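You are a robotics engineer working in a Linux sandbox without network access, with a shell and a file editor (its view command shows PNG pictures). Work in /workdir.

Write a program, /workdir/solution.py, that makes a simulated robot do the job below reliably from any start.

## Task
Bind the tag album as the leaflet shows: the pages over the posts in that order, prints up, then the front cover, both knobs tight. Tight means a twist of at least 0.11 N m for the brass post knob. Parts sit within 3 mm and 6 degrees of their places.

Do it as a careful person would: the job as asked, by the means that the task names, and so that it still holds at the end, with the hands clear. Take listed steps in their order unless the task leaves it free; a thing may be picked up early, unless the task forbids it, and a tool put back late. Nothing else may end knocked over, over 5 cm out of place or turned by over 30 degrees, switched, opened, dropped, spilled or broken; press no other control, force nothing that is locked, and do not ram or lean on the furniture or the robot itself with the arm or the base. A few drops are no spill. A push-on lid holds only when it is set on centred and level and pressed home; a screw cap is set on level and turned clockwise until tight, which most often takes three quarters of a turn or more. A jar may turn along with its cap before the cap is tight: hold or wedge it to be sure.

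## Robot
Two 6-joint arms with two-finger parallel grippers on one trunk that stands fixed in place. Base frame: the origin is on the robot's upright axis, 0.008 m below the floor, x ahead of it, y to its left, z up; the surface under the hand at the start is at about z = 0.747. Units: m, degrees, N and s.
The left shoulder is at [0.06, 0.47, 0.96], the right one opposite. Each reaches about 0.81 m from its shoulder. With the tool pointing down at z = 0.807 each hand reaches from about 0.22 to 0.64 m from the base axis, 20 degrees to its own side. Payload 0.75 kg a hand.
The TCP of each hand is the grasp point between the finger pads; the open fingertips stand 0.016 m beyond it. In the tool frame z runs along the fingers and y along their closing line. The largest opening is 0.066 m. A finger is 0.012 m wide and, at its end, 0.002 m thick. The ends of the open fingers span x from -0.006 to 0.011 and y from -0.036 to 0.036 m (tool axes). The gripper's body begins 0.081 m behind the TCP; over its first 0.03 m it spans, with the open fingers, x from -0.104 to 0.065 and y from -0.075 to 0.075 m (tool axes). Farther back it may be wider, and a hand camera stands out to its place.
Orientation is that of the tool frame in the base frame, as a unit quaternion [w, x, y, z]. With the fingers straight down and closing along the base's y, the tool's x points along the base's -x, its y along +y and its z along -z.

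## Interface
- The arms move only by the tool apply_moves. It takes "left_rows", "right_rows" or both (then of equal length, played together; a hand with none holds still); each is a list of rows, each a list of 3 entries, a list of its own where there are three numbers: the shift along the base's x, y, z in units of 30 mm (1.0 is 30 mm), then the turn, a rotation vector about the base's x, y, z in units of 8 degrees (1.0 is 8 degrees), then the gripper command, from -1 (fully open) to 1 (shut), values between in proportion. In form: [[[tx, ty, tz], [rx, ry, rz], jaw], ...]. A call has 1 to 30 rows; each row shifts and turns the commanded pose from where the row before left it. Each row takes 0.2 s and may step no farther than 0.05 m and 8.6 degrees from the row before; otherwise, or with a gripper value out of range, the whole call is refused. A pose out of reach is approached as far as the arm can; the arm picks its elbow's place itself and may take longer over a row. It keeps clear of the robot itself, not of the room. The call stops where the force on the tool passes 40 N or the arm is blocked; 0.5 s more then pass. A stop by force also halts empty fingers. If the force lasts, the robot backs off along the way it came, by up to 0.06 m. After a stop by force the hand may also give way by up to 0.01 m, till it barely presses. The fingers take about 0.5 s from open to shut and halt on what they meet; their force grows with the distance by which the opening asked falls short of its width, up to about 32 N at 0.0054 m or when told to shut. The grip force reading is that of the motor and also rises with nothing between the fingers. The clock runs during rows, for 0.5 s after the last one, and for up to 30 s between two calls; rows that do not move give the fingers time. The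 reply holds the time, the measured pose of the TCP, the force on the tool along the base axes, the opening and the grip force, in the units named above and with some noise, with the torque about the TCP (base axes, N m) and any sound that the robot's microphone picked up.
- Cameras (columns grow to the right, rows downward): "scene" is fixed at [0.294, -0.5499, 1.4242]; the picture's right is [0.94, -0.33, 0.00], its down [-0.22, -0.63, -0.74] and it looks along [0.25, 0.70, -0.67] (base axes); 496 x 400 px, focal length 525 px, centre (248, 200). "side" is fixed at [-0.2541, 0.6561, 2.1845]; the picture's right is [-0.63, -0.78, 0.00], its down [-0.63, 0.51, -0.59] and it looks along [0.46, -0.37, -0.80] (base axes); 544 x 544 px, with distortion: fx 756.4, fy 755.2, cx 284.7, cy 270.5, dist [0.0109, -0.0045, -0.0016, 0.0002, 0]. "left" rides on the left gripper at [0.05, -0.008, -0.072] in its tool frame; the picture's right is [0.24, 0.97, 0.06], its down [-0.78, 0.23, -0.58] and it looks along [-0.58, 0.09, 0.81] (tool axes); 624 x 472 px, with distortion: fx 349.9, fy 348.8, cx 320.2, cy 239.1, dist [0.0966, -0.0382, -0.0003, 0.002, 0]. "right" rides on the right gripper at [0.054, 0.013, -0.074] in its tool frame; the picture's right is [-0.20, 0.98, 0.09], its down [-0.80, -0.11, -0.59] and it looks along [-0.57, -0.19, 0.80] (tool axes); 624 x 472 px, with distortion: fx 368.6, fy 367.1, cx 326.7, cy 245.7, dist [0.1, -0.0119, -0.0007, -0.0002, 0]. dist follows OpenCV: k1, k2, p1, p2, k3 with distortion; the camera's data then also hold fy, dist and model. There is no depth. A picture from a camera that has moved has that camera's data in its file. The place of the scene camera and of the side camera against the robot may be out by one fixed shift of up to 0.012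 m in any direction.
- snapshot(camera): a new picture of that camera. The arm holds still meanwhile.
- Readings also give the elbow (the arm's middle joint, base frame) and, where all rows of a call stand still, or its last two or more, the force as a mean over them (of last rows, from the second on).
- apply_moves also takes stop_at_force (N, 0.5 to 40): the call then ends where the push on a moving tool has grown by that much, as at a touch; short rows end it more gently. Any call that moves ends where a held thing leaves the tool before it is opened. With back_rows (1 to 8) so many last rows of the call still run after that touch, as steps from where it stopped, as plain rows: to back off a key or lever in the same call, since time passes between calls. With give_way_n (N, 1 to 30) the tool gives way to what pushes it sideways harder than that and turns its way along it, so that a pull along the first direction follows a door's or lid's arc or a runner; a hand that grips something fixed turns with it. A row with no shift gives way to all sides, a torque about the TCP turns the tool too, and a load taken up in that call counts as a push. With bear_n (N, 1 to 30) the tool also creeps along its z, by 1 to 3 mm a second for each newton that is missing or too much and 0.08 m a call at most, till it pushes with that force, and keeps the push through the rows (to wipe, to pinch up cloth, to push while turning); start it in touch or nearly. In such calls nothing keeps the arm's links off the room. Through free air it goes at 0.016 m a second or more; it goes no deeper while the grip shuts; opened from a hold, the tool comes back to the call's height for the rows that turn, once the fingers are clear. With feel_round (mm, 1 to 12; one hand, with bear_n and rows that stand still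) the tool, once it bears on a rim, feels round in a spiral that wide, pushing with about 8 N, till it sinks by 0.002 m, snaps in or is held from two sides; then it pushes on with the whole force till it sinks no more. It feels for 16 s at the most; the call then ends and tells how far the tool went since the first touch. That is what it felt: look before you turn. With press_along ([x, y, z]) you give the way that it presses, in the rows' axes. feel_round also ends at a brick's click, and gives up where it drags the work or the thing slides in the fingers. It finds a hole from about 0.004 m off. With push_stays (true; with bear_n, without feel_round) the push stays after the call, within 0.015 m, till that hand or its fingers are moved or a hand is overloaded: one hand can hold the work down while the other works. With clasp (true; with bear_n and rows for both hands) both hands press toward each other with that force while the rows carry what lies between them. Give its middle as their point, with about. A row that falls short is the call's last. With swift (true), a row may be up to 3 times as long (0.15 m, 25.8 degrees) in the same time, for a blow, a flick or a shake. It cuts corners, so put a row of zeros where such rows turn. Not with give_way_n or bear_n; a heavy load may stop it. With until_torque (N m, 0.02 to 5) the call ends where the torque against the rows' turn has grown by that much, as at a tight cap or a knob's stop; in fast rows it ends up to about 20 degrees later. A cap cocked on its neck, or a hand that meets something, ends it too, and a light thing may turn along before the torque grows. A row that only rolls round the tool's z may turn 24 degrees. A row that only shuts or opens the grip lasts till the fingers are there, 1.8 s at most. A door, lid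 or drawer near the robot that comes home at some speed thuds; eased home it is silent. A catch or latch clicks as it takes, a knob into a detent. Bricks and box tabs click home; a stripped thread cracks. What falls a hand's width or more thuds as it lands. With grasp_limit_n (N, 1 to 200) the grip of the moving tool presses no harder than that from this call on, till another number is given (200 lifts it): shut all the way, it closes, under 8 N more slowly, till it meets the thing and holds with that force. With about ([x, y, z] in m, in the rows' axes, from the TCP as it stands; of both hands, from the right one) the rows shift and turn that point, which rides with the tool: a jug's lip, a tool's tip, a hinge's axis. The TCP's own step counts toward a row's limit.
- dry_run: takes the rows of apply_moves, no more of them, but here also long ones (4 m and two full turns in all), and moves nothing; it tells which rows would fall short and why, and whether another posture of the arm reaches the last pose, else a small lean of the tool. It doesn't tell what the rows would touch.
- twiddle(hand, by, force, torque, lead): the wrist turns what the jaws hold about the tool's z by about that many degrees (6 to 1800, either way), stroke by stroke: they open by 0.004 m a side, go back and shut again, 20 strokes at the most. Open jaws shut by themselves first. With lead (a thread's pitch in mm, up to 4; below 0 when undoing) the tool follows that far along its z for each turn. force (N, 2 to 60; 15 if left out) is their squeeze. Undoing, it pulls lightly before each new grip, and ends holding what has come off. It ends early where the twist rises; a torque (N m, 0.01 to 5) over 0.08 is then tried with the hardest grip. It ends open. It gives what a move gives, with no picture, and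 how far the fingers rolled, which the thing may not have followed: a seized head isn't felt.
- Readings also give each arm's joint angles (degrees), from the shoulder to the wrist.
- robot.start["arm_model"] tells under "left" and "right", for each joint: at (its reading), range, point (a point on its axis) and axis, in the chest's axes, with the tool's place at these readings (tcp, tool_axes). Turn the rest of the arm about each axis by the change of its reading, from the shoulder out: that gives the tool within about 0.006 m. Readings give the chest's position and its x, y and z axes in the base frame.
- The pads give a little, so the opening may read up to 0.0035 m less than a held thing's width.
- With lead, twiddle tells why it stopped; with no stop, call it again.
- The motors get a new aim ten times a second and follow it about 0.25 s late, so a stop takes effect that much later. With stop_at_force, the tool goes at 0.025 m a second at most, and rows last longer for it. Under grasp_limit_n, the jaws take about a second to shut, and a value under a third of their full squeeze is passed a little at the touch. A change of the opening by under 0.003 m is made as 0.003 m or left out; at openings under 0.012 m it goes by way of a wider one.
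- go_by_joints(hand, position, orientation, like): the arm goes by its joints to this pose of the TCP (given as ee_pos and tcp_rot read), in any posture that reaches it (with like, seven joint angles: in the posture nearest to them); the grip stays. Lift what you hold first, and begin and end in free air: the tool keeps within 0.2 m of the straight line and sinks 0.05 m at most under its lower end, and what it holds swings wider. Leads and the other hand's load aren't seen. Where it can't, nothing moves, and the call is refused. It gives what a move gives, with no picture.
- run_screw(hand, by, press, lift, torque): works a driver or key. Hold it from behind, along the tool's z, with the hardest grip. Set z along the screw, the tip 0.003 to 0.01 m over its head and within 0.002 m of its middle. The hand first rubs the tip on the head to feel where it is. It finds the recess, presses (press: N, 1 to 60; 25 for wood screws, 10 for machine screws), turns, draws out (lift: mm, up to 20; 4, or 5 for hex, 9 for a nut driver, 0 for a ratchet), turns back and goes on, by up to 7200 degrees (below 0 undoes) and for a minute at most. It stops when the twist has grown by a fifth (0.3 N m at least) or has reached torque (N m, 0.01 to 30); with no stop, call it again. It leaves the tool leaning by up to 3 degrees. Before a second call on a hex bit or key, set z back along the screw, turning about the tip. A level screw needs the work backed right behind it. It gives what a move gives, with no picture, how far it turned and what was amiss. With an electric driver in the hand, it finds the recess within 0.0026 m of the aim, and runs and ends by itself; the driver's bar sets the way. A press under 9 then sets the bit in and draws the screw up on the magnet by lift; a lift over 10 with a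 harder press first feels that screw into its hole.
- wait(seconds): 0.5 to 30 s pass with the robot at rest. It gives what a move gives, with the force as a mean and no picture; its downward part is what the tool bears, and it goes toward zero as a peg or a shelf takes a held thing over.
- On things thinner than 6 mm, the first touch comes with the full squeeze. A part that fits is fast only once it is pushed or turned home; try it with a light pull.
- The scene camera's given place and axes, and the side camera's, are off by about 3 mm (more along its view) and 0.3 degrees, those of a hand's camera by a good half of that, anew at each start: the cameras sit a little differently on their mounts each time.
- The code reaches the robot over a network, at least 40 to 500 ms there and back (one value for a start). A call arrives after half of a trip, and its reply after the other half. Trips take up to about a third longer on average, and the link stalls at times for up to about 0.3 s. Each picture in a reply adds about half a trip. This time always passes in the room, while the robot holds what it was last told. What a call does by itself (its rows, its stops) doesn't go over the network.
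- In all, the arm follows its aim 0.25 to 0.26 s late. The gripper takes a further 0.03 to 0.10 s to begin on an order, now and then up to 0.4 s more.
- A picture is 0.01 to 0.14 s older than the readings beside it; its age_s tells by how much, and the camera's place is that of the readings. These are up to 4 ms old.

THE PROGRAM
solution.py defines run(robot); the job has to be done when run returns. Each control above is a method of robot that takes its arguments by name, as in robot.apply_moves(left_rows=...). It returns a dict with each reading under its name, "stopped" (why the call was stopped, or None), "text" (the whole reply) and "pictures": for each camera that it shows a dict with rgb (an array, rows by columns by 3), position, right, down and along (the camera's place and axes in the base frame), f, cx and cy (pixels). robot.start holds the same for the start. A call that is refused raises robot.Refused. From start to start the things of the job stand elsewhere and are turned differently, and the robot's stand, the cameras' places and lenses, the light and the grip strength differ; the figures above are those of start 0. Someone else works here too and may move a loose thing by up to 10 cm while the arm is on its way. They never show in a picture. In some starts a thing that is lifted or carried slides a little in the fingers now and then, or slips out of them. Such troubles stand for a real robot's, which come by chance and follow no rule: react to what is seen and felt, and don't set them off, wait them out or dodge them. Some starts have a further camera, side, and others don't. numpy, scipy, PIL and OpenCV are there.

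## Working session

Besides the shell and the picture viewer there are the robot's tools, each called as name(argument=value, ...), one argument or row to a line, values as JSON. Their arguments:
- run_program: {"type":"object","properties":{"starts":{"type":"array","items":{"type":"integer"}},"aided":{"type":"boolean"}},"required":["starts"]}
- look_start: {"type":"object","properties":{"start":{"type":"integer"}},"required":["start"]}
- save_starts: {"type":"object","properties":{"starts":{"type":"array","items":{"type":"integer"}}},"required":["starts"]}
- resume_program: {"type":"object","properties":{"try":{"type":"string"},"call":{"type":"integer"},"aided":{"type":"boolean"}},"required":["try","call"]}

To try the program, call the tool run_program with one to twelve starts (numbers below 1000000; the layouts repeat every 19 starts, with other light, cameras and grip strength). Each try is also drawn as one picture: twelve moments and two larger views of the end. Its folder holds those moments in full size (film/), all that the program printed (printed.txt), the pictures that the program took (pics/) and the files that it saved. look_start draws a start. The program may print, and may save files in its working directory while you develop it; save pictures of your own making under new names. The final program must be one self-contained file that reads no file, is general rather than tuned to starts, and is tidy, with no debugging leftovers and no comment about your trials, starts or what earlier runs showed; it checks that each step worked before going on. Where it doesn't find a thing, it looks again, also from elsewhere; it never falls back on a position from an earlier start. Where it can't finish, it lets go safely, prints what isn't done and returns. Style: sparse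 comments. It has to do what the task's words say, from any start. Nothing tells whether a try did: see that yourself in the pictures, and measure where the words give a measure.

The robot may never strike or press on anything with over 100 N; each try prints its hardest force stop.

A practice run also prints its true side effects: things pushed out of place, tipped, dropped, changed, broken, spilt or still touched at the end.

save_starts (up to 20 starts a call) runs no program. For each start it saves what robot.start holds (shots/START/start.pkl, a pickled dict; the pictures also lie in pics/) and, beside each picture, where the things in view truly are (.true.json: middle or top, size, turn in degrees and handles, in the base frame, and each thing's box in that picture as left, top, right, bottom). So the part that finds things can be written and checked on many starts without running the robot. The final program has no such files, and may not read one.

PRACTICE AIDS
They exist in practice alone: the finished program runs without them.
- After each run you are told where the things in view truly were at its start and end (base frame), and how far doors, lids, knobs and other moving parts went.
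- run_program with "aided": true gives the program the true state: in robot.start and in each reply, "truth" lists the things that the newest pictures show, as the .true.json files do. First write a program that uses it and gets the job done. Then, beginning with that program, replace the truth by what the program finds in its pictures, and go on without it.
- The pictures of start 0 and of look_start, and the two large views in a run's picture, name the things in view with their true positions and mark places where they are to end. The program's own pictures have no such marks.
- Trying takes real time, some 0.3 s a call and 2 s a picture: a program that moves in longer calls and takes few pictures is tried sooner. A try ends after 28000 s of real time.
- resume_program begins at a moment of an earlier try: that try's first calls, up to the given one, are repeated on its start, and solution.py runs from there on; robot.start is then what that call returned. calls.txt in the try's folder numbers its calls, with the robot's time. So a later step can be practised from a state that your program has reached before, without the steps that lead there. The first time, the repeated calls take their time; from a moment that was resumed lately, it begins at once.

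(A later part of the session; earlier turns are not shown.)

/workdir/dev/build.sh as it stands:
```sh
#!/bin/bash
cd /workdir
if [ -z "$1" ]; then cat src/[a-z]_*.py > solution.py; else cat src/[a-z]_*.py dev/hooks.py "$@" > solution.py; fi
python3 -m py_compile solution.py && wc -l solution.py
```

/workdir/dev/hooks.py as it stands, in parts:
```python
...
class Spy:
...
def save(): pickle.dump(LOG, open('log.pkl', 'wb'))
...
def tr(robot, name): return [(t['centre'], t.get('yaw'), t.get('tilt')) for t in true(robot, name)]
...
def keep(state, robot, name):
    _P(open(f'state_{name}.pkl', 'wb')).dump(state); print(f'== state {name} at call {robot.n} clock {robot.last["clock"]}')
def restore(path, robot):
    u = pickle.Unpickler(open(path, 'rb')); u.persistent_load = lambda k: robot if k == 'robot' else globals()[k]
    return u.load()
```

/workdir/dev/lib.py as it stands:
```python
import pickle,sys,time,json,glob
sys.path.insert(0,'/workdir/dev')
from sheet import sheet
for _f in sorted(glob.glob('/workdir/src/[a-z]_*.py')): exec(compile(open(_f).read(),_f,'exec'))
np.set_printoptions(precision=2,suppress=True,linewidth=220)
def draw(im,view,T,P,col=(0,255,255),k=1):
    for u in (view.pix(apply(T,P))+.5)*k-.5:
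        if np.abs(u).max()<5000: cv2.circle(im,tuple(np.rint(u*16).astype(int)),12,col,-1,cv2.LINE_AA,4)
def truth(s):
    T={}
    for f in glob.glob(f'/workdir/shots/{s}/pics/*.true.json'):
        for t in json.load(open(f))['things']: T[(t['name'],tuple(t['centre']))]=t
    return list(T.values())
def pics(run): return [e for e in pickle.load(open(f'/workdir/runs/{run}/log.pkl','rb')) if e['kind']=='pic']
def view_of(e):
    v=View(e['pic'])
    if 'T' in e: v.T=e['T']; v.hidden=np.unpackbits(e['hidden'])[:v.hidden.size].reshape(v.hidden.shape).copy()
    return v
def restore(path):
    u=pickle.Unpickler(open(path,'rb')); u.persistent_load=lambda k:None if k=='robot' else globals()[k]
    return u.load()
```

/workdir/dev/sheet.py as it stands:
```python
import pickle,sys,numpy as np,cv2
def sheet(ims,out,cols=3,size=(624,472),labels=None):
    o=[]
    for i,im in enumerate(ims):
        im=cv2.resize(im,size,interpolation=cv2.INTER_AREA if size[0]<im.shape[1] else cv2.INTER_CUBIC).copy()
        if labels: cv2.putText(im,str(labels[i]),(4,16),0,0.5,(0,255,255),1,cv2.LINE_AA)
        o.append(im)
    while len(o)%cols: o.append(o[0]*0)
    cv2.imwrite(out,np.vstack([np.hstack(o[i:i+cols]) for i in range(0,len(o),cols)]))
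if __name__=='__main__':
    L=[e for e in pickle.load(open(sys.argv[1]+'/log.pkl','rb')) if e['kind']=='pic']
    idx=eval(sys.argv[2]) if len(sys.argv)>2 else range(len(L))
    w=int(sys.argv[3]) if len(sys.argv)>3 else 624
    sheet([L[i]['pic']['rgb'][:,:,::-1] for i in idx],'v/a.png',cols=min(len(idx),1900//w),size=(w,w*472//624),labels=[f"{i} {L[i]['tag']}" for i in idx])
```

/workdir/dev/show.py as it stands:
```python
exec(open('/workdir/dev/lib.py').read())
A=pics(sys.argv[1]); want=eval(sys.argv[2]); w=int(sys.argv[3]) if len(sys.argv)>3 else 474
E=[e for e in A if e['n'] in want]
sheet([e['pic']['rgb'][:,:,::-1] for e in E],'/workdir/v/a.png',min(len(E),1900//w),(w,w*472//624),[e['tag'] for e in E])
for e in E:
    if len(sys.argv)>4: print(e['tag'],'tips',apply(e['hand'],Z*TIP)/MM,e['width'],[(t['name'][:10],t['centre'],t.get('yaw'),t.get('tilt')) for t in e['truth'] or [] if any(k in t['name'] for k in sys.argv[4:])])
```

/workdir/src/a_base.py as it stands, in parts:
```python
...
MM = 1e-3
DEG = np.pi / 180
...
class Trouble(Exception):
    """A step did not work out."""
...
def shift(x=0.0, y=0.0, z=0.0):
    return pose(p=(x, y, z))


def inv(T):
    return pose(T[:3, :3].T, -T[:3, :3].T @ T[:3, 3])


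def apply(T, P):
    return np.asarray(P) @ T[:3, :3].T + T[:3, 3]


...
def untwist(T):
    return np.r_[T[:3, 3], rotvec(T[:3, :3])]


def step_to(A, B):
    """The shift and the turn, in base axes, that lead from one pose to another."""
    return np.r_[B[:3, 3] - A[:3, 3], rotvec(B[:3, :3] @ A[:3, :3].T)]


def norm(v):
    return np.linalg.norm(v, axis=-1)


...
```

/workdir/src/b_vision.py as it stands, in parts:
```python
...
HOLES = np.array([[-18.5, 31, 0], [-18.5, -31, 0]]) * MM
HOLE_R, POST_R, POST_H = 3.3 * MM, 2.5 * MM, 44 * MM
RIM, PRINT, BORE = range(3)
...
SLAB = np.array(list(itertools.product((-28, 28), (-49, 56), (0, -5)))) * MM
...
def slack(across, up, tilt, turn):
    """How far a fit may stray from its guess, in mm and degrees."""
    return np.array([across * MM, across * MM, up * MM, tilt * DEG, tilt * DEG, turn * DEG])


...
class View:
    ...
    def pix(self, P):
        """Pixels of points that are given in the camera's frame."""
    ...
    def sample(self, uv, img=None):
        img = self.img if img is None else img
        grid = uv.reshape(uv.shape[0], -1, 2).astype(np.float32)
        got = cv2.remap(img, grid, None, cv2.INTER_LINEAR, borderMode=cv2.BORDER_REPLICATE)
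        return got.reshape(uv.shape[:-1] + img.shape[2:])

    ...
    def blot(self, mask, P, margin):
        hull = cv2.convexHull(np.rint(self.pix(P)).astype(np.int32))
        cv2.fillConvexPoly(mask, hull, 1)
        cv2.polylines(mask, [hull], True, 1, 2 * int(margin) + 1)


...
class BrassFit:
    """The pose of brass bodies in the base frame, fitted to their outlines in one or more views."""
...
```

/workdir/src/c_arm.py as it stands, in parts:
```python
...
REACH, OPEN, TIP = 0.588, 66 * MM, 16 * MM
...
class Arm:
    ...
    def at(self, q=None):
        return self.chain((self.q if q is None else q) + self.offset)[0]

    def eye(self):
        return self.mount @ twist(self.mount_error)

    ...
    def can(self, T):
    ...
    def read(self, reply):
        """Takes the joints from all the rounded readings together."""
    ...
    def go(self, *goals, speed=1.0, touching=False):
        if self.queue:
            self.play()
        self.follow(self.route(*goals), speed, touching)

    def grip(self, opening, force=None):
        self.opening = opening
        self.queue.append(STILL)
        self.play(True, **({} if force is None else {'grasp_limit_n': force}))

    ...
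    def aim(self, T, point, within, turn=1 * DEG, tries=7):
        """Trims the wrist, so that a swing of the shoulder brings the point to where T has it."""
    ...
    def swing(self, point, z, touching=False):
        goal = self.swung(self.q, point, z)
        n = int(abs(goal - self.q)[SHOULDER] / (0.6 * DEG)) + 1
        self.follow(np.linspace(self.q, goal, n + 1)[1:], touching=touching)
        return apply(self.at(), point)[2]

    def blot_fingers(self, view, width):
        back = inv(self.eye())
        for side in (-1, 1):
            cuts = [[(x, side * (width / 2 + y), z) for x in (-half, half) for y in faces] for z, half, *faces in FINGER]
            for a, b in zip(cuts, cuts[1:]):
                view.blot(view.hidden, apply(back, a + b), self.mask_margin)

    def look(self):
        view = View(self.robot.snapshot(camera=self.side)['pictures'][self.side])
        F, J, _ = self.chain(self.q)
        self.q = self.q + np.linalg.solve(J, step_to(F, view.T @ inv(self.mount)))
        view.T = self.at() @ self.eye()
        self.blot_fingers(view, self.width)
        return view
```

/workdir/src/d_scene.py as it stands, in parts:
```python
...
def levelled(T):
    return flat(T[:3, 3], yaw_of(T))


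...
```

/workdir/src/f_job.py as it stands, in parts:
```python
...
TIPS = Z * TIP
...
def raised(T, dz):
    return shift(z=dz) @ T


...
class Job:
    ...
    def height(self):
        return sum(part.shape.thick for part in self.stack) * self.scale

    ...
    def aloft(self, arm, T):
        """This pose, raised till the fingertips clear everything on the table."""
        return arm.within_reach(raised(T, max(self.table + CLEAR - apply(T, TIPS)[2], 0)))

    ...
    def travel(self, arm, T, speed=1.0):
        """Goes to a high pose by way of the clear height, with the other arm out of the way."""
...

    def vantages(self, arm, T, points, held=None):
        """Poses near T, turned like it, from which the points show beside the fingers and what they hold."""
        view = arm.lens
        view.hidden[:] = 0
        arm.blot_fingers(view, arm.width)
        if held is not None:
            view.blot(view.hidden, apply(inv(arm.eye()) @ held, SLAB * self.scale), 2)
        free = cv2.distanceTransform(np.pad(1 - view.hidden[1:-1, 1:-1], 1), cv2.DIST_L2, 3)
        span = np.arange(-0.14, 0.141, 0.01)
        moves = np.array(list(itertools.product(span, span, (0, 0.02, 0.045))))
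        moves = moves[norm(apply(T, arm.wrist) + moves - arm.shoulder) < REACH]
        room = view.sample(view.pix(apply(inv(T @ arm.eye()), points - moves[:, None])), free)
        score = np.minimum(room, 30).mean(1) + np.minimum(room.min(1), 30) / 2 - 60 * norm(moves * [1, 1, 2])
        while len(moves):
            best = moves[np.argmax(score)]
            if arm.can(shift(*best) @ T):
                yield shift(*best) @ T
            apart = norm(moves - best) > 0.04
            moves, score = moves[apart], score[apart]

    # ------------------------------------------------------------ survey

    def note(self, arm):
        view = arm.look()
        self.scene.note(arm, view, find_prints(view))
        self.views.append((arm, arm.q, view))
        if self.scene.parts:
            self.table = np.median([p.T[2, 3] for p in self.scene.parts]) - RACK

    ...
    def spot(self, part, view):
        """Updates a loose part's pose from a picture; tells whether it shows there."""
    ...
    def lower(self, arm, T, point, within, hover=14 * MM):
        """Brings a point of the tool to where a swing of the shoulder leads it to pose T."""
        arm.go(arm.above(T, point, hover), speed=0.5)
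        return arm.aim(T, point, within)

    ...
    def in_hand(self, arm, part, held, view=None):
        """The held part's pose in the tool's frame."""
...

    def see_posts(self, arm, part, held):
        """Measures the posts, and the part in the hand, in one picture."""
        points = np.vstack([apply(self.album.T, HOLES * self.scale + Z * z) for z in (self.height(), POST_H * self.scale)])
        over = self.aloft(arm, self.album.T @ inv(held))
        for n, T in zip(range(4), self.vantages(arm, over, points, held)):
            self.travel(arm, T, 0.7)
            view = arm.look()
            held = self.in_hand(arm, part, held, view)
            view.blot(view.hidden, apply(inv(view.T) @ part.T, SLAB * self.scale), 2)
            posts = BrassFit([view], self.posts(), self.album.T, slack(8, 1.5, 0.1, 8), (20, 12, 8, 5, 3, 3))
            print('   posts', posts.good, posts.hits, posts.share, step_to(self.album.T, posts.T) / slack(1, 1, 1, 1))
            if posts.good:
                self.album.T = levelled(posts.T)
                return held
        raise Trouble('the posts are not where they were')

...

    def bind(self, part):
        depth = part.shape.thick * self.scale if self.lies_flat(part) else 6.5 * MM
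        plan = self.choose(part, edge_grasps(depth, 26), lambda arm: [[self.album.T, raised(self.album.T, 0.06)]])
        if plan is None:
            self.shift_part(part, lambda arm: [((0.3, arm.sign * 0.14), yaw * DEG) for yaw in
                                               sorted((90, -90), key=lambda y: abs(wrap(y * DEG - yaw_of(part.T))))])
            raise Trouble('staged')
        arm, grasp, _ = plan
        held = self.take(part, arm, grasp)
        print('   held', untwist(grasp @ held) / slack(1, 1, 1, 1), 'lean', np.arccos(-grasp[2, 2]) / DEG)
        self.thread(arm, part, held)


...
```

View /workdir/v/a.png

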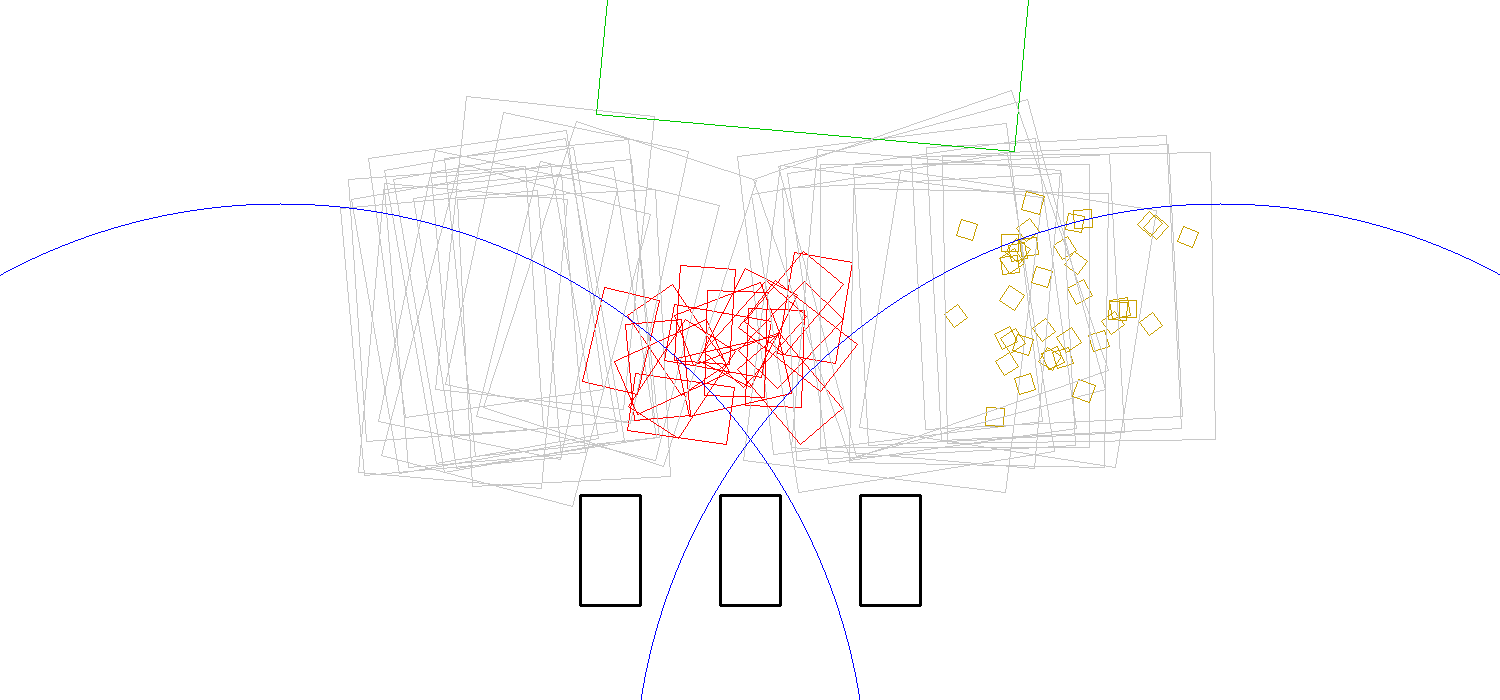

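View /workdir/v/b.png

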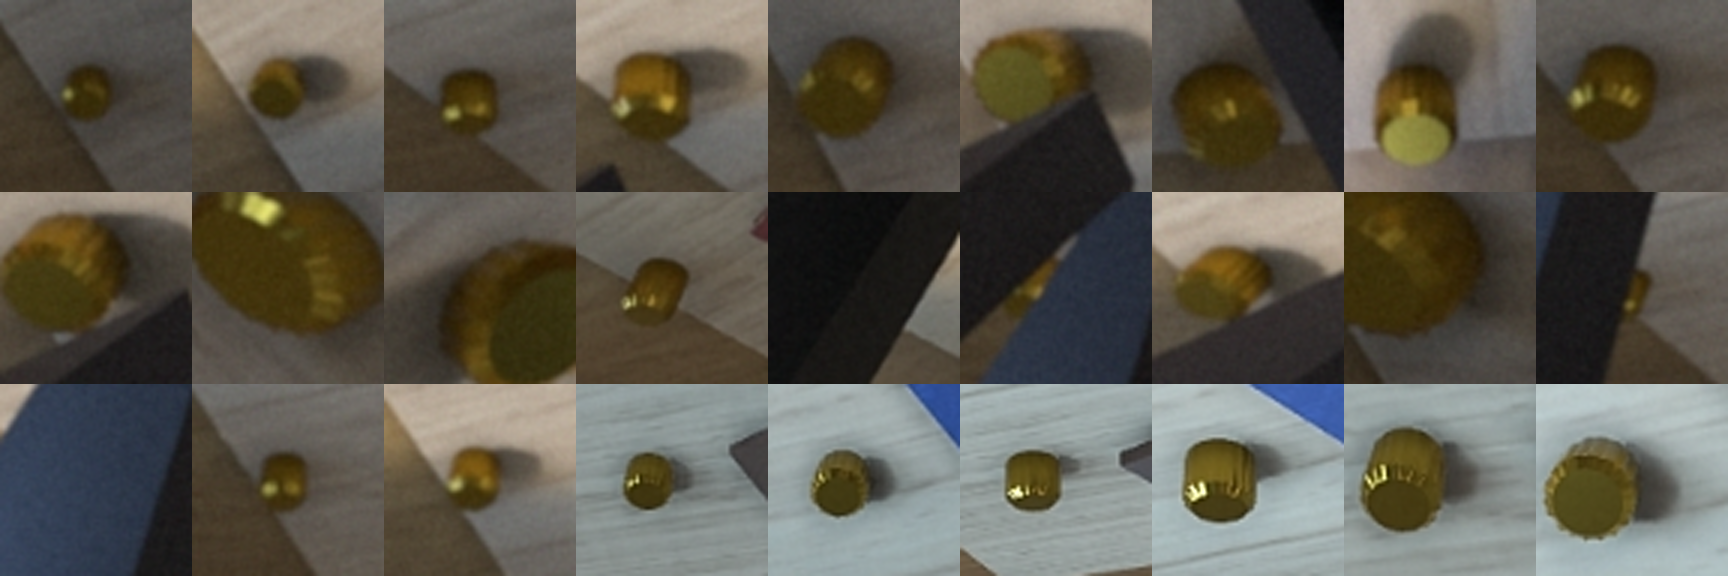

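```bash
cd /workdir && python3 - <<'E'
import re
p='src/f_job.py'; s=open(p).read()
a=s.index("    def vantages("); b=s.index("    # ------------------------------------------------------------ survey")
s=s[:a]+'''    def vantages(self, arm, T, points, held=None, span=0.14, margin=30):
        """Poses near T, turned like it, from which the points show beside the fingers and what they hold."""
        view = arm.lens
        view.hidden[:] = 0
        arm.blot_fingers(view, arm.width)
        if held is not None:
            view.blot(view.hidden, apply(inv(arm.eye()) @ held, SLAB * self.scale), 2)
        free = cv2.distanceTransform(np.pad(1 - view.hidden[1:-1, 1:-1], 1), cv2.DIST_L2, 3)
        steps = np.linspace(-1, 1, 29)
        moves = np.array(list(itertools.product(steps, steps, (0, 0.15, 0.3)))) * span
        moves = moves[norm(apply(T, arm.wrist) + moves - arm.shoulder) < REACH]
        room = view.sample(view.pix(apply(inv(T @ arm.eye()), points - moves[:, None])), free)
        room = np.minimum(room / margin, 1)
        score = room.mean(1) + room.min(1) / 2 - 0.28 * norm(moves * [1, 1, 2]) / span
        while len(moves):
            best = moves[np.argmax(score)]
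            if arm.can(shift(*best) @ T):
                yield shift(*best) @ T
            apart = norm(moves - best) > 0.3 * span
            moves, score = moves[apart], score[apart]

'''+s[b:]
a=s.index("    def see_posts("); b=s.index("    def bind(")
s=s[:a]+'''    def post_points(self, *heights):
        return np.vstack([apply(self.album.T, HOLES * self.scale + Z * z) for z in heights])

    def measure_posts(self, arm, part, held, loose, reaches):
        """Measures the posts, and the part in the hand, in one picture."""
        view = arm.look()
        held = self.in_hand(arm, part, held, view)
        view.blot(view.hidden, apply(inv(view.T) @ part.T, SLAB * self.scale), 1)
        posts = BrassFit([view], self.posts(), self.album.T, loose, reaches)
        print('   posts', posts.good, posts.hits, round(posts.share, 2), step_to(self.album.T, posts.T) / slack(1, 1, 1, 1), round(posts.swell, 2))
        return held, posts

    def see_posts(self, arm, part, held):
        over = self.aloft(arm, self.album.T @ inv(held))
        for n, T in zip(range(4), self.vantages(arm, over, self.post_points(self.height(), POST_H * self.scale), held)):
            self.travel(arm, T, 0.7)
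            held, posts = self.measure_posts(arm, part, held, slack(8, 1, 0.1, 8), (20, 12, 8, 5, 3, 3))
            if posts.good:
                self.album.T = levelled(posts.T)
                return held
        raise Trouble('the posts are not where they were')

    def thread(self, arm, part, held):
        """Slides a held part over the posts and down to the stack."""
        s = self.scale
        held = self.see_posts(arm, part, held)
        for attempt in range(4):
            entry = raised(self.album.T, (POST_H + part.shape.thick) * s)
            beside = next(self.vantages(arm, raised(entry, 13 * MM) @ inv(held), self.post_points(POST_H * s, POST_H * s - 5 * MM), held, 0.042, 14))
            arm.go(beside, speed=0.4)
            held, posts = self.measure_posts(arm, part, held, slack(2, 0.5, 0.1, 0.7), (12, 8, 5, 3, 3))
            if posts.hits.max() >= 12 and posts.share > 0.55:
                self.album.T = levelled(posts.T)
            tips = self.album.T[2, 3] + POST_H * s
            entry = raised(self.album.T, (POST_H + part.shape.thick) * s) @ inv(held)
            point = apply(held, (HOLES.mean(0) - Z * part.shape.thick) * s)
            self.lower(arm, entry, point, 1.2 * MM, 10 * MM)
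            print('   gap', (arm.swing(point, tips + 4 * MM) - tips) / MM)
            arm.aim(entry, point, 0.6 * MM)
            arm.swing(point, tips - 7 * MM, True)
            old = held
            held = self.in_hand(arm, part, held)
            print('   holes', (apply(part.T, HOLES * s)[:, 2] - tips) / MM, 'slid', untwist(inv(old) @ held) / slack(1, 1, 1, 1), 'off', step_to(self.album.T, part.T) / slack(1, 1, 1, 1))
            if apply(part.T, HOLES * s)[:, 2].max() < tips + 1 * MM:
                break
            arm.swing(point, tips + 13 * MM)
        else:
            raise Trouble(f'{part.name} does not go over the posts')
        goal = raised(self.album.T, self.height() + part.shape.thick * s) @ inv(held)
        floor = self.album.T[2, 3] + self.height() + 6 * MM * abs(goal[2, 0])
        goal = raised(goal, max(floor - apply(goal, TIPS)[2], 0) + 1 * MM)
        arm.go(goal, speed=0.15, touching=True)
        print('   bottom', step_to(goal, arm.at()) / slack(1, 1, 1, 1))
        arm.grip(OPEN)
        self.stack.append(part)
        arm.go(self.aloft(arm, arm.at()), speed=0.4)
        old = self.album.T
        ok = self.spot(self.album, arm.look())
        print('   check', ok, step_to(old, self.album.T) / slack(1, 1, 1, 1))

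'''+s[b:]
s=s.replace("((0.3, arm.sign * 0.14)","((0.28, arm.sign * 0.14)")
open(p,'w').write(s)
p='src/b_vision.py'; s=open(p).read()
s=s.replace("2.5 * MM, 44 * MM","2.5 * MM, 44.5 * MM"); open(p,'w').write(s)
E
cat > dev/x3.py <<'E'
def tries(f, *a):
    for i in range(3):
        try: return f(*a)
        except Halted: raise
        except Trouble as e: print('TROUBLE', e)
    raise Trouble('gave up')
def run(robot):
    robot = Spy(robot); robot.n = 118
    try:
        job = restore('/workdir/runs/009_start14/state_red.pkl', robot)
        for name in 'green pink purple orange front'.split():
            part = [p for p in job.pages + [job.front] if name in p.name][0]
            tries(job.bind, part); print(tr(robot, name), tr(robot, 'back')); keep(job, robot, name)
    finally:
        save()
E
dev/build.sh dev/x3.py
```

```text
1227 solution.py
```

resume_program(
  try="009_start14",
  call=118,
  aided=true,
)

```text
start 14: the program crashed; ended at 196 s after 0 calls; force stops 0; side effects: none; picture: runs/010_start14/film.png
truly, at the start (base frame, m): album back cover middle [0.48, 0.092, 0.762], turned 95.0 degrees; blue album page middle [0.596, 0.339, 0.757], turned 102.0 degrees; yellow album page middle [0.611, 0.239, 0.757], turned 99.0 degrees; red album page middle [0.607, -0.16, 0.755], turned -69.0 degrees; green album page middle [0.461, 0.318, 0.757], turned -71.0 degrees; pink album page middle [0.456, -0.185, 0.755], turned -74.0 degrees; purple album page middle [0.443, -0.085, 0.755], turned 78.0 degrees; orange album page middle [0.475, 0.214, 0.757], turned 114.0 degrees; album front cover middle [0.588, -0.059, 0.756], turned 101.0 degrees; brass post knob middle [0.585, -0.26, 0.752], turned -171.0 degrees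; brass post knob middle [0.505, -0.273, 0.752], turned 73.0 degrees; page board middle [0.531, 0.275, 0.746], turned -80.0 degrees; cover board middle [0.527, -0.153, 0.745], turned -81.0 degrees
truly, at the end (base frame, m): album back cover middle [0.303, 0.002, 0.762], turned 91.0 degrees; blue album page middle [0.3, 0.002, 0.744], turned 91.0 degrees; yellow album page middle [0.3, 0.001, 0.749], turned 91.0 degrees; red album page middle [0.299, 0.002, 0.753], turned 91.0 degrees; green album page middle [0.461, 0.318, 0.757], turned -71.0 degrees; pink album page middle [0.456, -0.185, 0.755], turned -74.0 degrees; purple album page middle [0.443, -0.085, 0.755], turned 78.0 degrees; orange album page middle [0.475, 0.214, 0.757], turned 114.0 degrees; album front cover middle [0.588, -0.059, 0.756], turned 101.0 degrees; brass post knob middle [0.585, -0.26, 0.752], turned -171.0 degrees; brass post knob middle [0.505, -0.273, 0.752], turned 73.0 degrees; page board middle [0.531, 0.275, 0.746], turned -80.0 degrees; cover board middle [0.527, -0.153, 0.745], turned -81.0 degrees
Traceback (most recent call last):
  File "solution.py", line 1225, in run
    tries(job.bind, part); print(tr(robot, name), tr(robot, 'back')); keep(job, robot, name)
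    ~~~~~^^^^^^^^^^^^^^^^
  File "solution.py", line 1215, in tries
    try: return f(*a)
                ~^^^^
  File "solution.py", line 1159, in bind
    held = self.take(part, arm, grasp)
  File "solution.py", line 1046, in take
    self.travel(arm, T)
    ~~~~~~~~~~~^^^^^^^^
  File "solution.py", line 868, in travel
    arm.go(T, speed=speed)
    ~~~~~~^^^^^^^^^^^^^^^^
  File "solution.py", line 641, in go
    self.follow(self.route(*goals), speed, touching)
    ~~~~~~~~~~~^^^^^^^^^^^^^^^^^^^^^^^^^^^^^^^^^^^^^
  File "solution.py", line 620, in follow
    self.play(touching, **options)
    ~~~~~~~~~^^^^^^^^^^^^^^^^^^^^^
  File "solution.py", line 607, in play
    reply = self.robot.apply_moves(**rows, **options)
            ^^^^^^^^^^
AttributeError: 'Arm' object has no attribute 'robot'
```

```bash
cd /workdir && python3 - <<'E'
p='dev/hooks.py'; s=open(p).read()
s=s.replace("    return u.load()\n","    job = u.load()\n    for arm in job.arms: arm.robot = robot\n    return job\n")
open(p,'w').write(s)
E
dev/build.sh dev/x3.py
```

```text
1229 solution.py
```

resume_program(
  try="009_start14",
  call=118,
  aided=true,
)

```text
start 14: the program crashed; ended at 298 s after 60 calls; force stops 0; side effects: none; picture: runs/011_start14/film.png
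truly, at the start (base frame, m): album back cover middle [0.48, 0.092, 0.762], turned 95.0 degrees; blue album page middle [0.596, 0.339, 0.757], turned 102.0 degrees; yellow album page middle [0.611, 0.239, 0.757], turned 99.0 degrees; red album page middle [0.607, -0.16, 0.755], turned -69.0 degrees; green album page middle [0.461, 0.318, 0.757], turned -71.0 degrees; pink album page middle [0.456, -0.185, 0.755], turned -74.0 degrees; purple album page middle [0.443, -0.085, 0.755], turned 78.0 degrees; orange album page middle [0.475, 0.214, 0.757], turned 114.0 degrees; album front cover middle [0.588, -0.059, 0.756], turned 101.0 degrees; brass post knob middle [0.585, -0.26, 0.752], turned -171.0 degrees; brass post knob middle [0.505, -0.273, 0.752], turned 73.0 degrees; page board middle [0.531, 0.275, 0.746], turned -80.0 degrees; cover board middle [0.527, -0.153, 0.745], turned -81.0 degrees
truly, at the end (base frame, m): album back cover middle [0.303, 0.008, 0.762], turned 91.0 degrees; blue album page middle [0.299, 0.008, 0.744], turned 91.0 degrees; yellow album page middle [0.299, 0.007, 0.749], turned 91.0 degrees; red album page middle [0.298, 0.009, 0.753], turned 91.0 degrees; green album page middle [0.3, 0.007, 0.758], turned 91.0 degrees; pink album page middle [0.299, 0.009, 0.762], turned 91.0 degrees; purple album page middle [0.249, -0.045, 0.754], turned 35.0 degrees; orange album page middle [0.475, 0.214, 0.757], turned 114.0 degrees; album front cover middle [0.588, -0.059, 0.756], turned 101.0 degrees; brass post knob middle [0.585, -0.26, 0.752], turned -171.0 degrees; brass post knob middle [0.505, -0.273, 0.752], turned 73.0 degrees; page board middle [0.531, 0.275, 0.746], turned -80.0 degrees; cover board middle [0.527, -0.153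, 0.745], turned -81.0 degrees
ate green at call 142 clock 235.8
   aim 148 calls 1 [ 0.86  0.48 -0.24]
   held [-0.09 -0.12  0.7   0.41 -0.14 -0.32] lean 0.0
   posts True [48 42] 0.94 [ 0.85  0.96 -0.48  0.   -0.01 -0.46] -0.43
   posts False [ 8 19] 0.68 [ 1.21  0.61 -0.09  0.    0.    0.14] -0.19
   aim 159 calls 1 [ 0.13 -0.87  0.52]
   gap 2.8796435579344637
   aim 160 calls 0 [ 0.02 -0.48  0.47]
   holes [-1.1  -2.06] slid [-0.02 -0.08 -0.06  0.16  0.01 -0.07] off [-1.08 -0.31 42.44 -0.18  0.9  -0.64]
   bottom [-0.78  0.69 -0.43 -0.34 -0.14  0.12]
   check True [-0.95 -0.   -1.29  0.    0.   -0.3 ]
[([0.298, 0.009, 0.762], 91.0, 0)] [([0.303, 0.008, 0.762], 91.0, 0)]
== state pink at call 166 clock 274.3
   aim 170 calls 0 [ 0.41 -0.32 -0.03]
   held [-0.09  0.42 -0.59 -0.23 -0.06 -0.13] lean 0.0
   posts False [ 0 14] 0.64 [-0.91  0.99 -0.04 -0.    0.    0.41] -0.09
   !! 178 apply_moves stopped in row 3 (right hand): the held thing left the tool; the commanded pose is now the measured one ['stopped in row 3 (right hand): the held thing left the tool; the commanded pose is now the measured one']
Traceback (most recent call last):
  File "solution.py", line 1227, in run
    tries(job.bind, part); print(tr(robot, name), tr(robot, 'back')); keep(job, robot, name)
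    ~~~~~^^^^^^^^^^^^^^^^
  File "solution.py", line 1217, in tries
    try: return f(*a)
                ~^^^^
  File "solution.py", line 1161, in bind
    self.thread(arm, part, held)
    ~~~~~~~~~~~^^^^^^^^^^^^^^^^^
  File "solution.py", line 1116, in thread
    held = self.see_posts(arm, part, held)
  File "solution.py", line 1106, in see_posts
    self.travel(arm, T, 0.7)
    ~~~~~~~~~~~^^^^^^^^^^^^^
  File "solution.py", line 868, in travel
    arm.go(T, speed=speed)
    ~~~~~~^^^^^^^^^^^^^^^^
  File "solution.py", line 641, in go
    self.follow(self.route(*goals), speed, touching)
    ~~~~~~~~~~~^^^^^^^^^^^^^^^^^^^^^^^^^^^^^^^^^^^^^
  File "solution.py", line 620, in follow
    self.play(touching, **options)
    ~~~~~~~~~^^^^^^^^^^^^^^^^^^^^^
  File "solution.py", line 613, in play
    raise Halted(f'the {self.side} arm was stopped: {reply["stopped"]}')
<run_path>.Halted: the right arm was stopped: stopped in row 3 (right hand): the held thing left the tool; the commanded pose is now the measured one
```

```bash
cd /workdir && head -16 runs/011_start14/printed.txt && python3 dev/show.py 011_start14 "range(128,180)" 380 back && ls runs/011_start14/film
```

```text
   aim 122 calls 0 [1.03 0.22 0.05]
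   held [ 0.14  2.23  1.88  0.54 -0.28  0.06] lean 0.0
   posts True [42 43] 0.89 [-1.07 -1.41 -0.04 -0.    0.01  0.63] -0.61
   posts False [27  0] 0.87 [ 0.14  0.75 -0.03 -0.   -0.   -0.04] -0.17
   aim 133 calls 1 [-0.1  -0.72  0.03]
   gap 3.646321015484788
   aim 136 calls 2 [-0.2  -0.36  0.06]
   holes [-2.96 -2.55] slid [ 0.04  0.15 -0.07 -0.26  0.18 -0.05] off [-0.69  1.4  41.52  0.61 -0.37 -0.17]
   bottom [ 0.76 -0.74  0.75 -0.34  0.06  0.12]
   check True [-0.97  5.2   1.07  0.    0.   -0.08]
[([0.3, 0.007, 0.758], 91.0, 0)] [([0.303, 0.008, 0.762], 91.0, 0)]
== state green at call 142 clock 235.8
   aim 148 calls 1 [ 0.86  0.48 -0.24]
   held [-0.09 -0.12  0.7   0.41 -0.14 -0.32] lean 0.0
   posts True [48 42] 0.94 [ 0.85  0.96 -0.48  0.   -0.01 -0.46] -0.43
   posts False [ 8 19] 0.68 [ 1.21  0.61 -0.09  0.    0.    0.14] -0.19
129 see_posts/measure_posts tips [293.23  92.1  853.11] 0.0526 [('album back', [0.303, 0.002, 0.762], 91.0, 0)]
131 thread/measure_posts tips [302.23  21.03 798.08] 0.0526 [('album back', [0.303, 0.002, 0.762], 91.0, 0)]
138 thread/in_hand tips [301.7    3.03 777.18] 0.0526 [('album back', [0.304, 0.003, 0.762], 91.0, 0)]
142 bind/thread tips [303.88   0.27 812.89] 0.0658 [('album back', [0.303, 0.008, 0.762], 91.0, 0)]
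145 bind/take tips [ 426.03 -188.54  811.82] 0.0658 [('album back', [0.303, 0.008, 0.762], 91.0, 0)]
149 bind/take tips [ 452.36 -183.8   766.97] 0.0658 [('album back', [0.303, 0.008, 0.762], 91.0, 0)]
153 take/in_hand tips [ 448.09 -185.59  813.18] 0.0526 [('album back', [0.303, 0.008, 0.762], 91.0, 0)]
155 see_posts/measure_posts tips [ 288.67 -113.49  856.02] 0.0526 [('album back', [0.303, 0.008, 0.762], 91.0, 0)]
157 thread/measure_posts tips [324.67  25.51 796.74] 0.0526 [('album back', [0.303, 0.008, 0.762], 91.0, 0)]
162 thread/in_hand tips [299.5    8.32 779.55] 0.0526 [('album back', [0.303, 0.007, 0.762], 91.0, 0)]
166 bind/thread tips [299.01  10.   815.88] 0.0658 [('album back', [0.303, 0.008, 0.762], 91.0, 0)]
168 bind/take tips [422.3  -76.64 811.42] 0.0658 [('album back', [0.303, 0.008, 0.762], 91.0, 0)]
171 bind/take tips [447.41 -83.56 766.21] 0.0658 [('album back', [0.303, 0.008, 0.762], 91.0, 0)]
175 take/in_hand tips [443.41 -87.07 812.11] 0.0526 [('album back', [0.303, 0.008, 0.762], 91.0, 0)]
177 see_posts/measure_posts tips [226.05  30.25 812.33] 0.0526 [('album back', [0.303, 0.008, 0.762], 91.0, 0)]
00_196s.png
01_207s.png
02_207s.png
03_220s.png
04_232s.png
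05_245s.png
06_245s.png
07_259s.png
08_274s.png
09_291s.png
10_291s.png
11_298s.png
```

View /workdir/v/a.png

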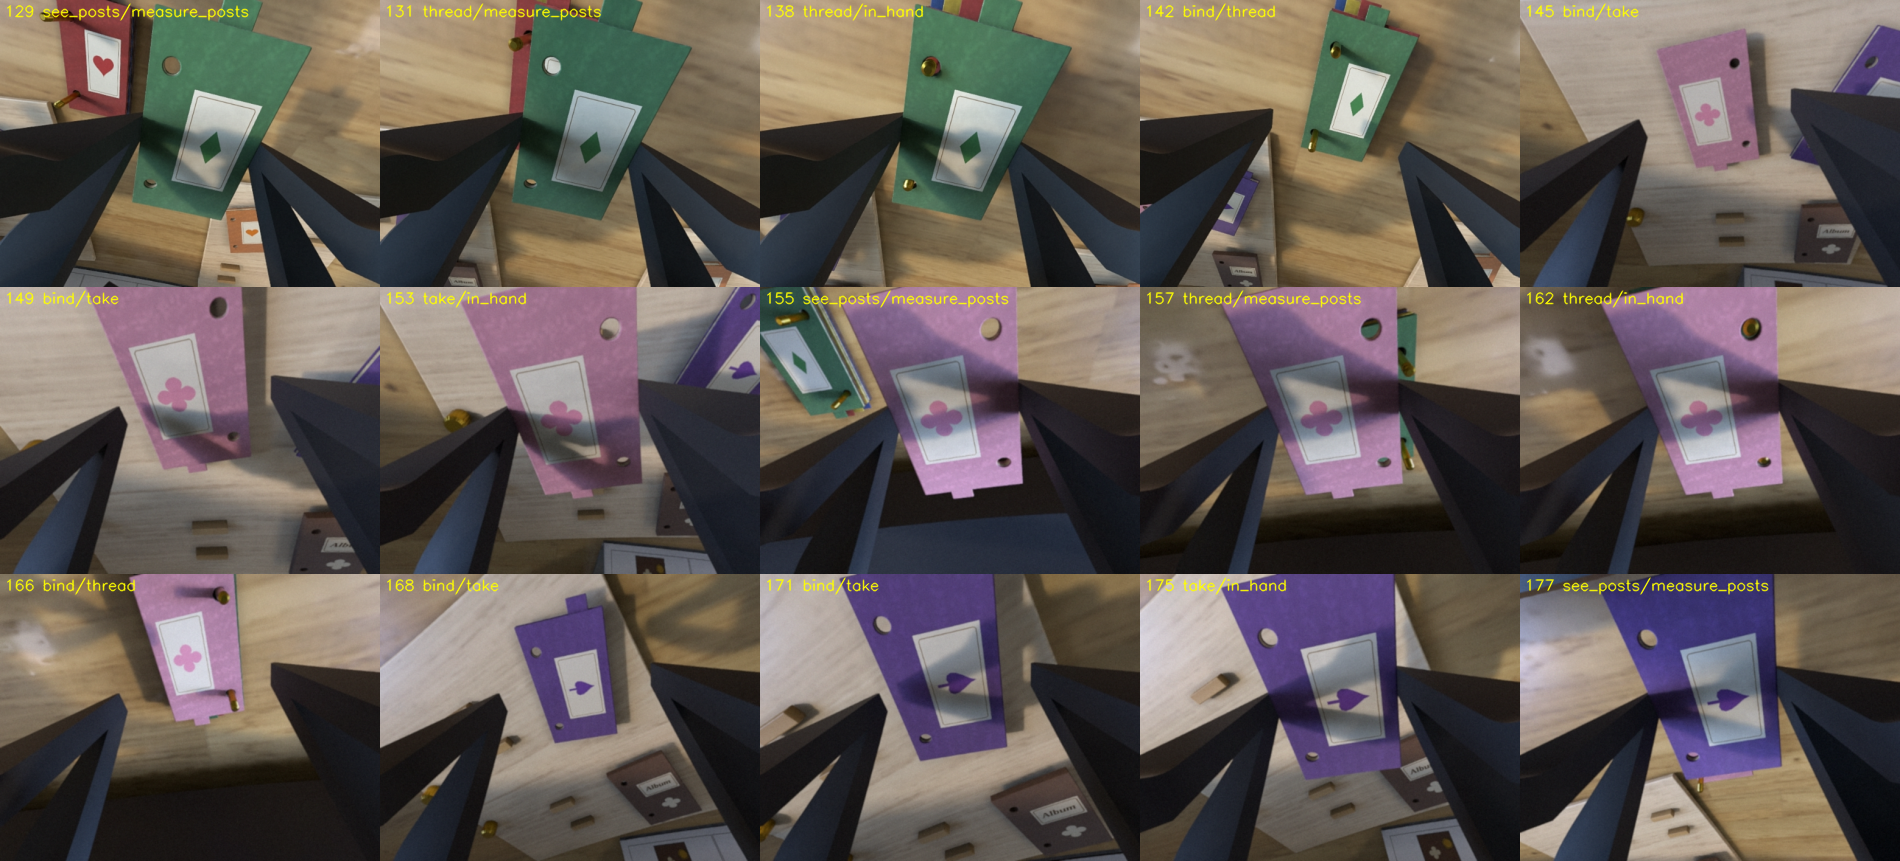

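View /workdir/runs/011_start14/film.png

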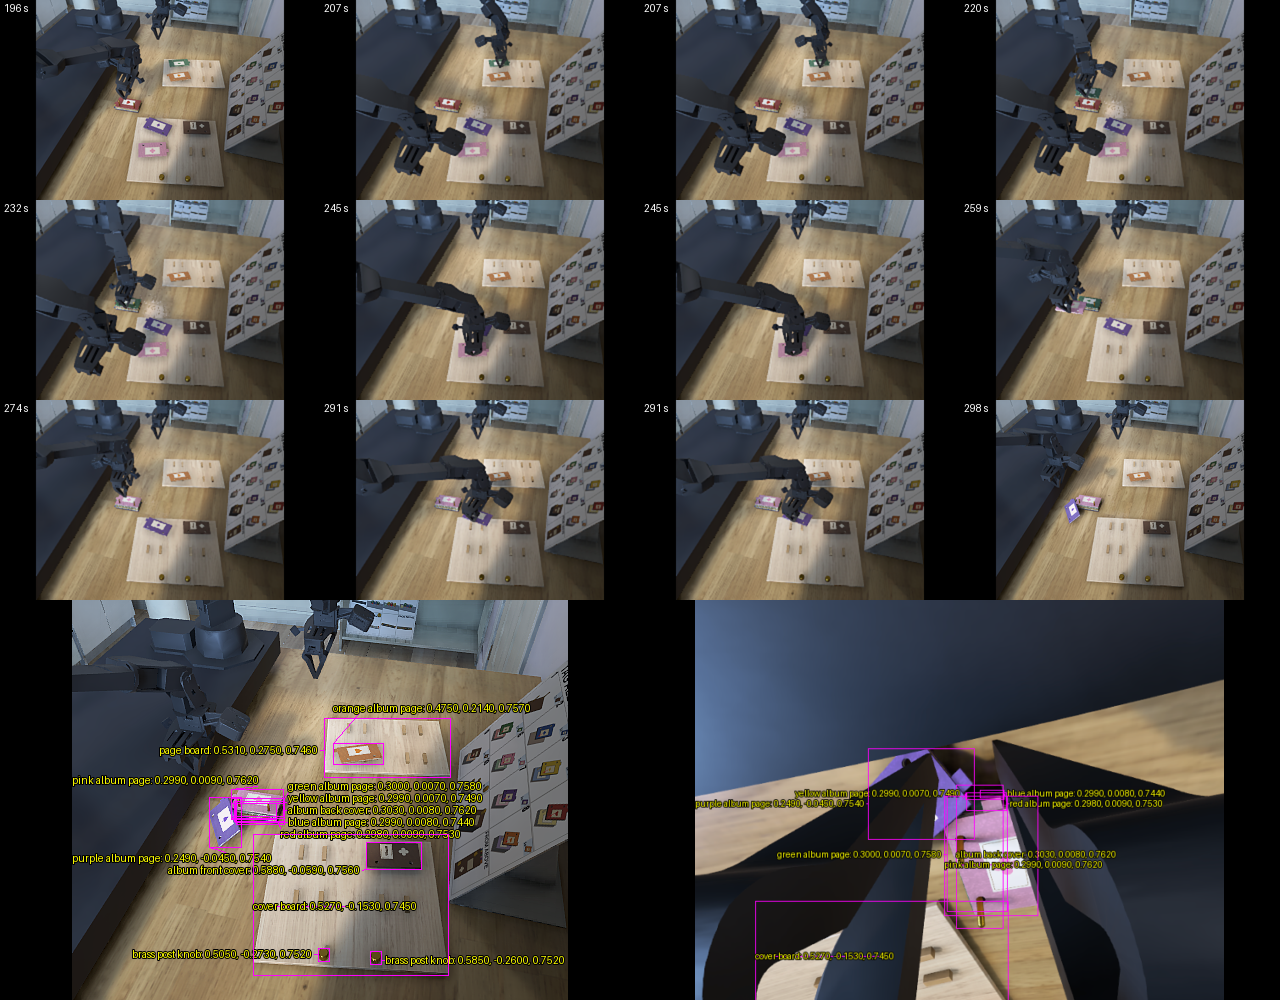

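```bash
cd /workdir && tail -4 runs/011_start14/calls.txt | cut -c1-1500; python3 - <<'E'
exec(open('/workdir/dev/lib.py').read())
L=pickle.load(open('runs/011_start14/log.pkl','rb'))
for e in L:
    if e['kind']!='pic' and e['n']>=173: r=e['r']; print(e['n'],r['clock'],r['right_ee_pos'],r['right_tcp_rot'],r['right_joint angles'],r['right_wrist_force'],r['right_grip_width'])
job=restore('runs/011_start14/state_pink.pkl'); print(job.arms[1].range/DEG, job.table)
E
```

```text
175 290.9 s snapshot
176 295.0 s apply_moves
177 295.2 s snapshot
178 297.8 s apply_moves
173 288.0 [0.4451, -0.0785, 0.7672] [0.036, 0.045, 0.998, -0.004] [46.7, 51.6, 0.0, 64.8, -3.8, 61.4, 53.6] [-4.5, -5.9, 3.5] 0.0526
174 290.7 [0.4451, -0.079, 0.826] [0.036, 0.048, 0.998, -0.005] [46.7, 46.2, 0.0, 63.1, -3.8, 68.5, 53.5] [0.7, 0.4, -2.9] 0.0526
176 295.0 [0.2238, 0.039, 0.8265] [0.048, -0.042, 0.998, 0.001] [74.1, 43.4, 0.0, 68.4, -5.6, 66.5, 71.5] [10.4, -15.5, 0.7] 0.0526
178 297.8 [0.1866, 0.0196, 0.8377] [0.03, -0.052, 0.998, 0.021] [76.5, 36.0, 0.0, 79.9, -3.0, 60.9, 71.8] [-0.1, -2.0, 0.4] 0.0243
[[-175.  175.]
 [-104.   70.]
 [   2.  178.]
 [-175.  175.]
 [-105.  126.]
 [-175.  175.]] 0.7405677574290331
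```

```bash
cd /workdir && cat > dev/tr.py <<'E'
exec(open('/workdir/dev/lib.py').read())
run,side,a,b=sys.argv[1],sys.argv[2],int(sys.argv[3]),int(sys.argv[4])
L=pickle.load(open(f'/workdir/runs/{run}/log.pkl','rb'))
job=restore(sys.argv[5] if len(sys.argv)>5 else sorted(glob.glob(f'/workdir/runs/{run}/state_*.pkl'))[0]); arm=job.arms[side=='right']
for e in L:
    if e['kind']!='pic' and a<=e['n']<=b:
        r=e['r']; arm.read(r); T=arm.at()
        print(e['n'],e['kind'][:5],r['clock'],'tips',apply(T,TIPS)/MM,'z',T[:2,2]/DEG,'q',arm.q/DEG,'F',r[side+'_wrist_force'],'Tz',r[side+'_ft_torque'][2],r[side+'_grip_width'],r[side+'_gripper_force'])
E
python3 dev/tr.py 011_start14 left 130 142;  python3 dev/tr.py 011_start14 right 156 166
```

```text
130 apply 220.0 tips [302.09  21.12 798.25] z [ 0.64 -0.41] q [61.03 40.39 76.5   1.44 61.99 62.12] F [-3.4, 6.0, 0.4] Tz -0.02 0.0526 15.7
132 apply 221.9 tips [302.02  -1.25 792.64] z [ 1.03 -1.12] q [62.2  44.11 70.6   1.4  63.39 63.6 ] F [-3.8, 7.1, 0.6] Tz -0.03 0.0526 15.7
133 apply 223.7 tips [303.68  -0.29 792.7 ] z [ 1.5  -0.85] q [62.21 44.11 70.6   0.8  63.41 63.68] F [0.3, 0.4, -1.6] Tz 0.02 0.0526 15.9
134 apply 225.0 tips [303.39   1.35 787.3 ] z [ 1.35 -0.37] q [62.19 44.65 70.68  0.71 63.29 63.74] F [-1.5, 4.1, 1.0] Tz 0.0 0.0526 16.3
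135 apply 226.8 tips [303.07   1.52 787.33] z [ 1.19 -0.4 ] q [62.15 44.63 70.71  0.88 63.32 63.58] F [-0.7, 0.6, -0.5] Tz -0.04 0.0526 15.3
136 apply 228.6 tips [303.1    0.71 787.86] z [ 1.16 -0.56] q [62.15 44.63 70.61  1.   63.29 63.5 ] F [-1.2, 3.6, -0.3] Tz -0.02 0.0526 15.6
137 apply 230.1 tips [301.74   3.18 777.17] z [0.69 0.42] q [62.17 45.89 70.41  0.96 63.32 63.46] F [-1.5, 3.4, 1.5] Tz -0.02 0.0526 15.7
139 apply 232.3 tips [303.07   0.72 757.76] z [ 0.28 -0.53] q [61.84 47.9  70.62  1.85 60.44 63.04] F [0.3, -0.2, 4.4] Tz -0.02 0.0526 15.6
140 apply 233.5 tips [303.25   0.33 757.65] z [ 0.32 -0.68] q [61.83 47.88 70.67  1.89 60.25 63.02] F [0.7, -1.1, 2.8] Tz 0.0 0.0658 0.0
141 apply 235.8 tips [303.95   0.46 813.02] z [ 0.42 -0.83] q [61.76 42.62 69.2   1.87 66.81 63.13] F [0.6, -2.3, -3.9] Tz -0.01 0.0658 0.0
156 apply 262.3 tips [325.15  25.56 796.8 ] z [0.1  0.32] q [  63.67   52.17   54.72   -3.95   70.7  -122.5 ] F [-4.0, -8.6, 0.3] Tz 0.07 0.0526 15.7
158 apply 264.2 tips [303.56  11.6  795.85] z [0.67 1.24] q [  65.03   46.09   66.71   -4.06   63.71 -121.11] F [4.6, 9.3, -2.0] Tz -0.03 0.0526 15.7
159 apply 265.9 tips [302.22  12.4  795.4 ] z [0.38 1.45] q [  65.05   46.11   66.78   -3.67   63.56 -120.69] F [2.0, 4.3, -0.9] Tz 0.01 0.0526 15.5
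160 apply 267.4 tips [301.29   9.97 788.1 ] z [-0.09  0.68] q [  64.99   46.92   66.71   -3.59   63.73 -120.84] F [-2.7, -6.6, 0.8] Tz -0.01 0.0526 15.8
161 apply 269.0 tips [300.05   8.28 779.45] z [-0.43  0.05] q [  65.02   47.84   66.72   -3.57   63.51 -120.81] F [-0.1, -1.5, 2.0] Tz -0.04 0.0526 16.0
163 apply 271.0 tips [299.95   9.24 761.04] z [ 0.41 -0.1 ] q [  65.41   49.61   67.12   -4.48   61.1  -120.69] F [0.0, -0.1, 0.9] Tz -0.05 0.0526 15.8
164 apply 272.1 tips [299.39   8.74 759.87] z [ 0.4  -0.12] q [  65.44   49.6    67.38   -4.47   60.87 -120.68] F [-1.0, -1.5, 0.8] Tz 0.04 0.0658 0.0
165 apply 274.3 tips [299.66  10.02 815.52] z [0.56 0.1 ] q [  65.49   44.65   65.44   -4.5    67.49 -120.5 ] F [-1.4, -1.1, -3.1] Tz 0.02 0.0658 0.1
```

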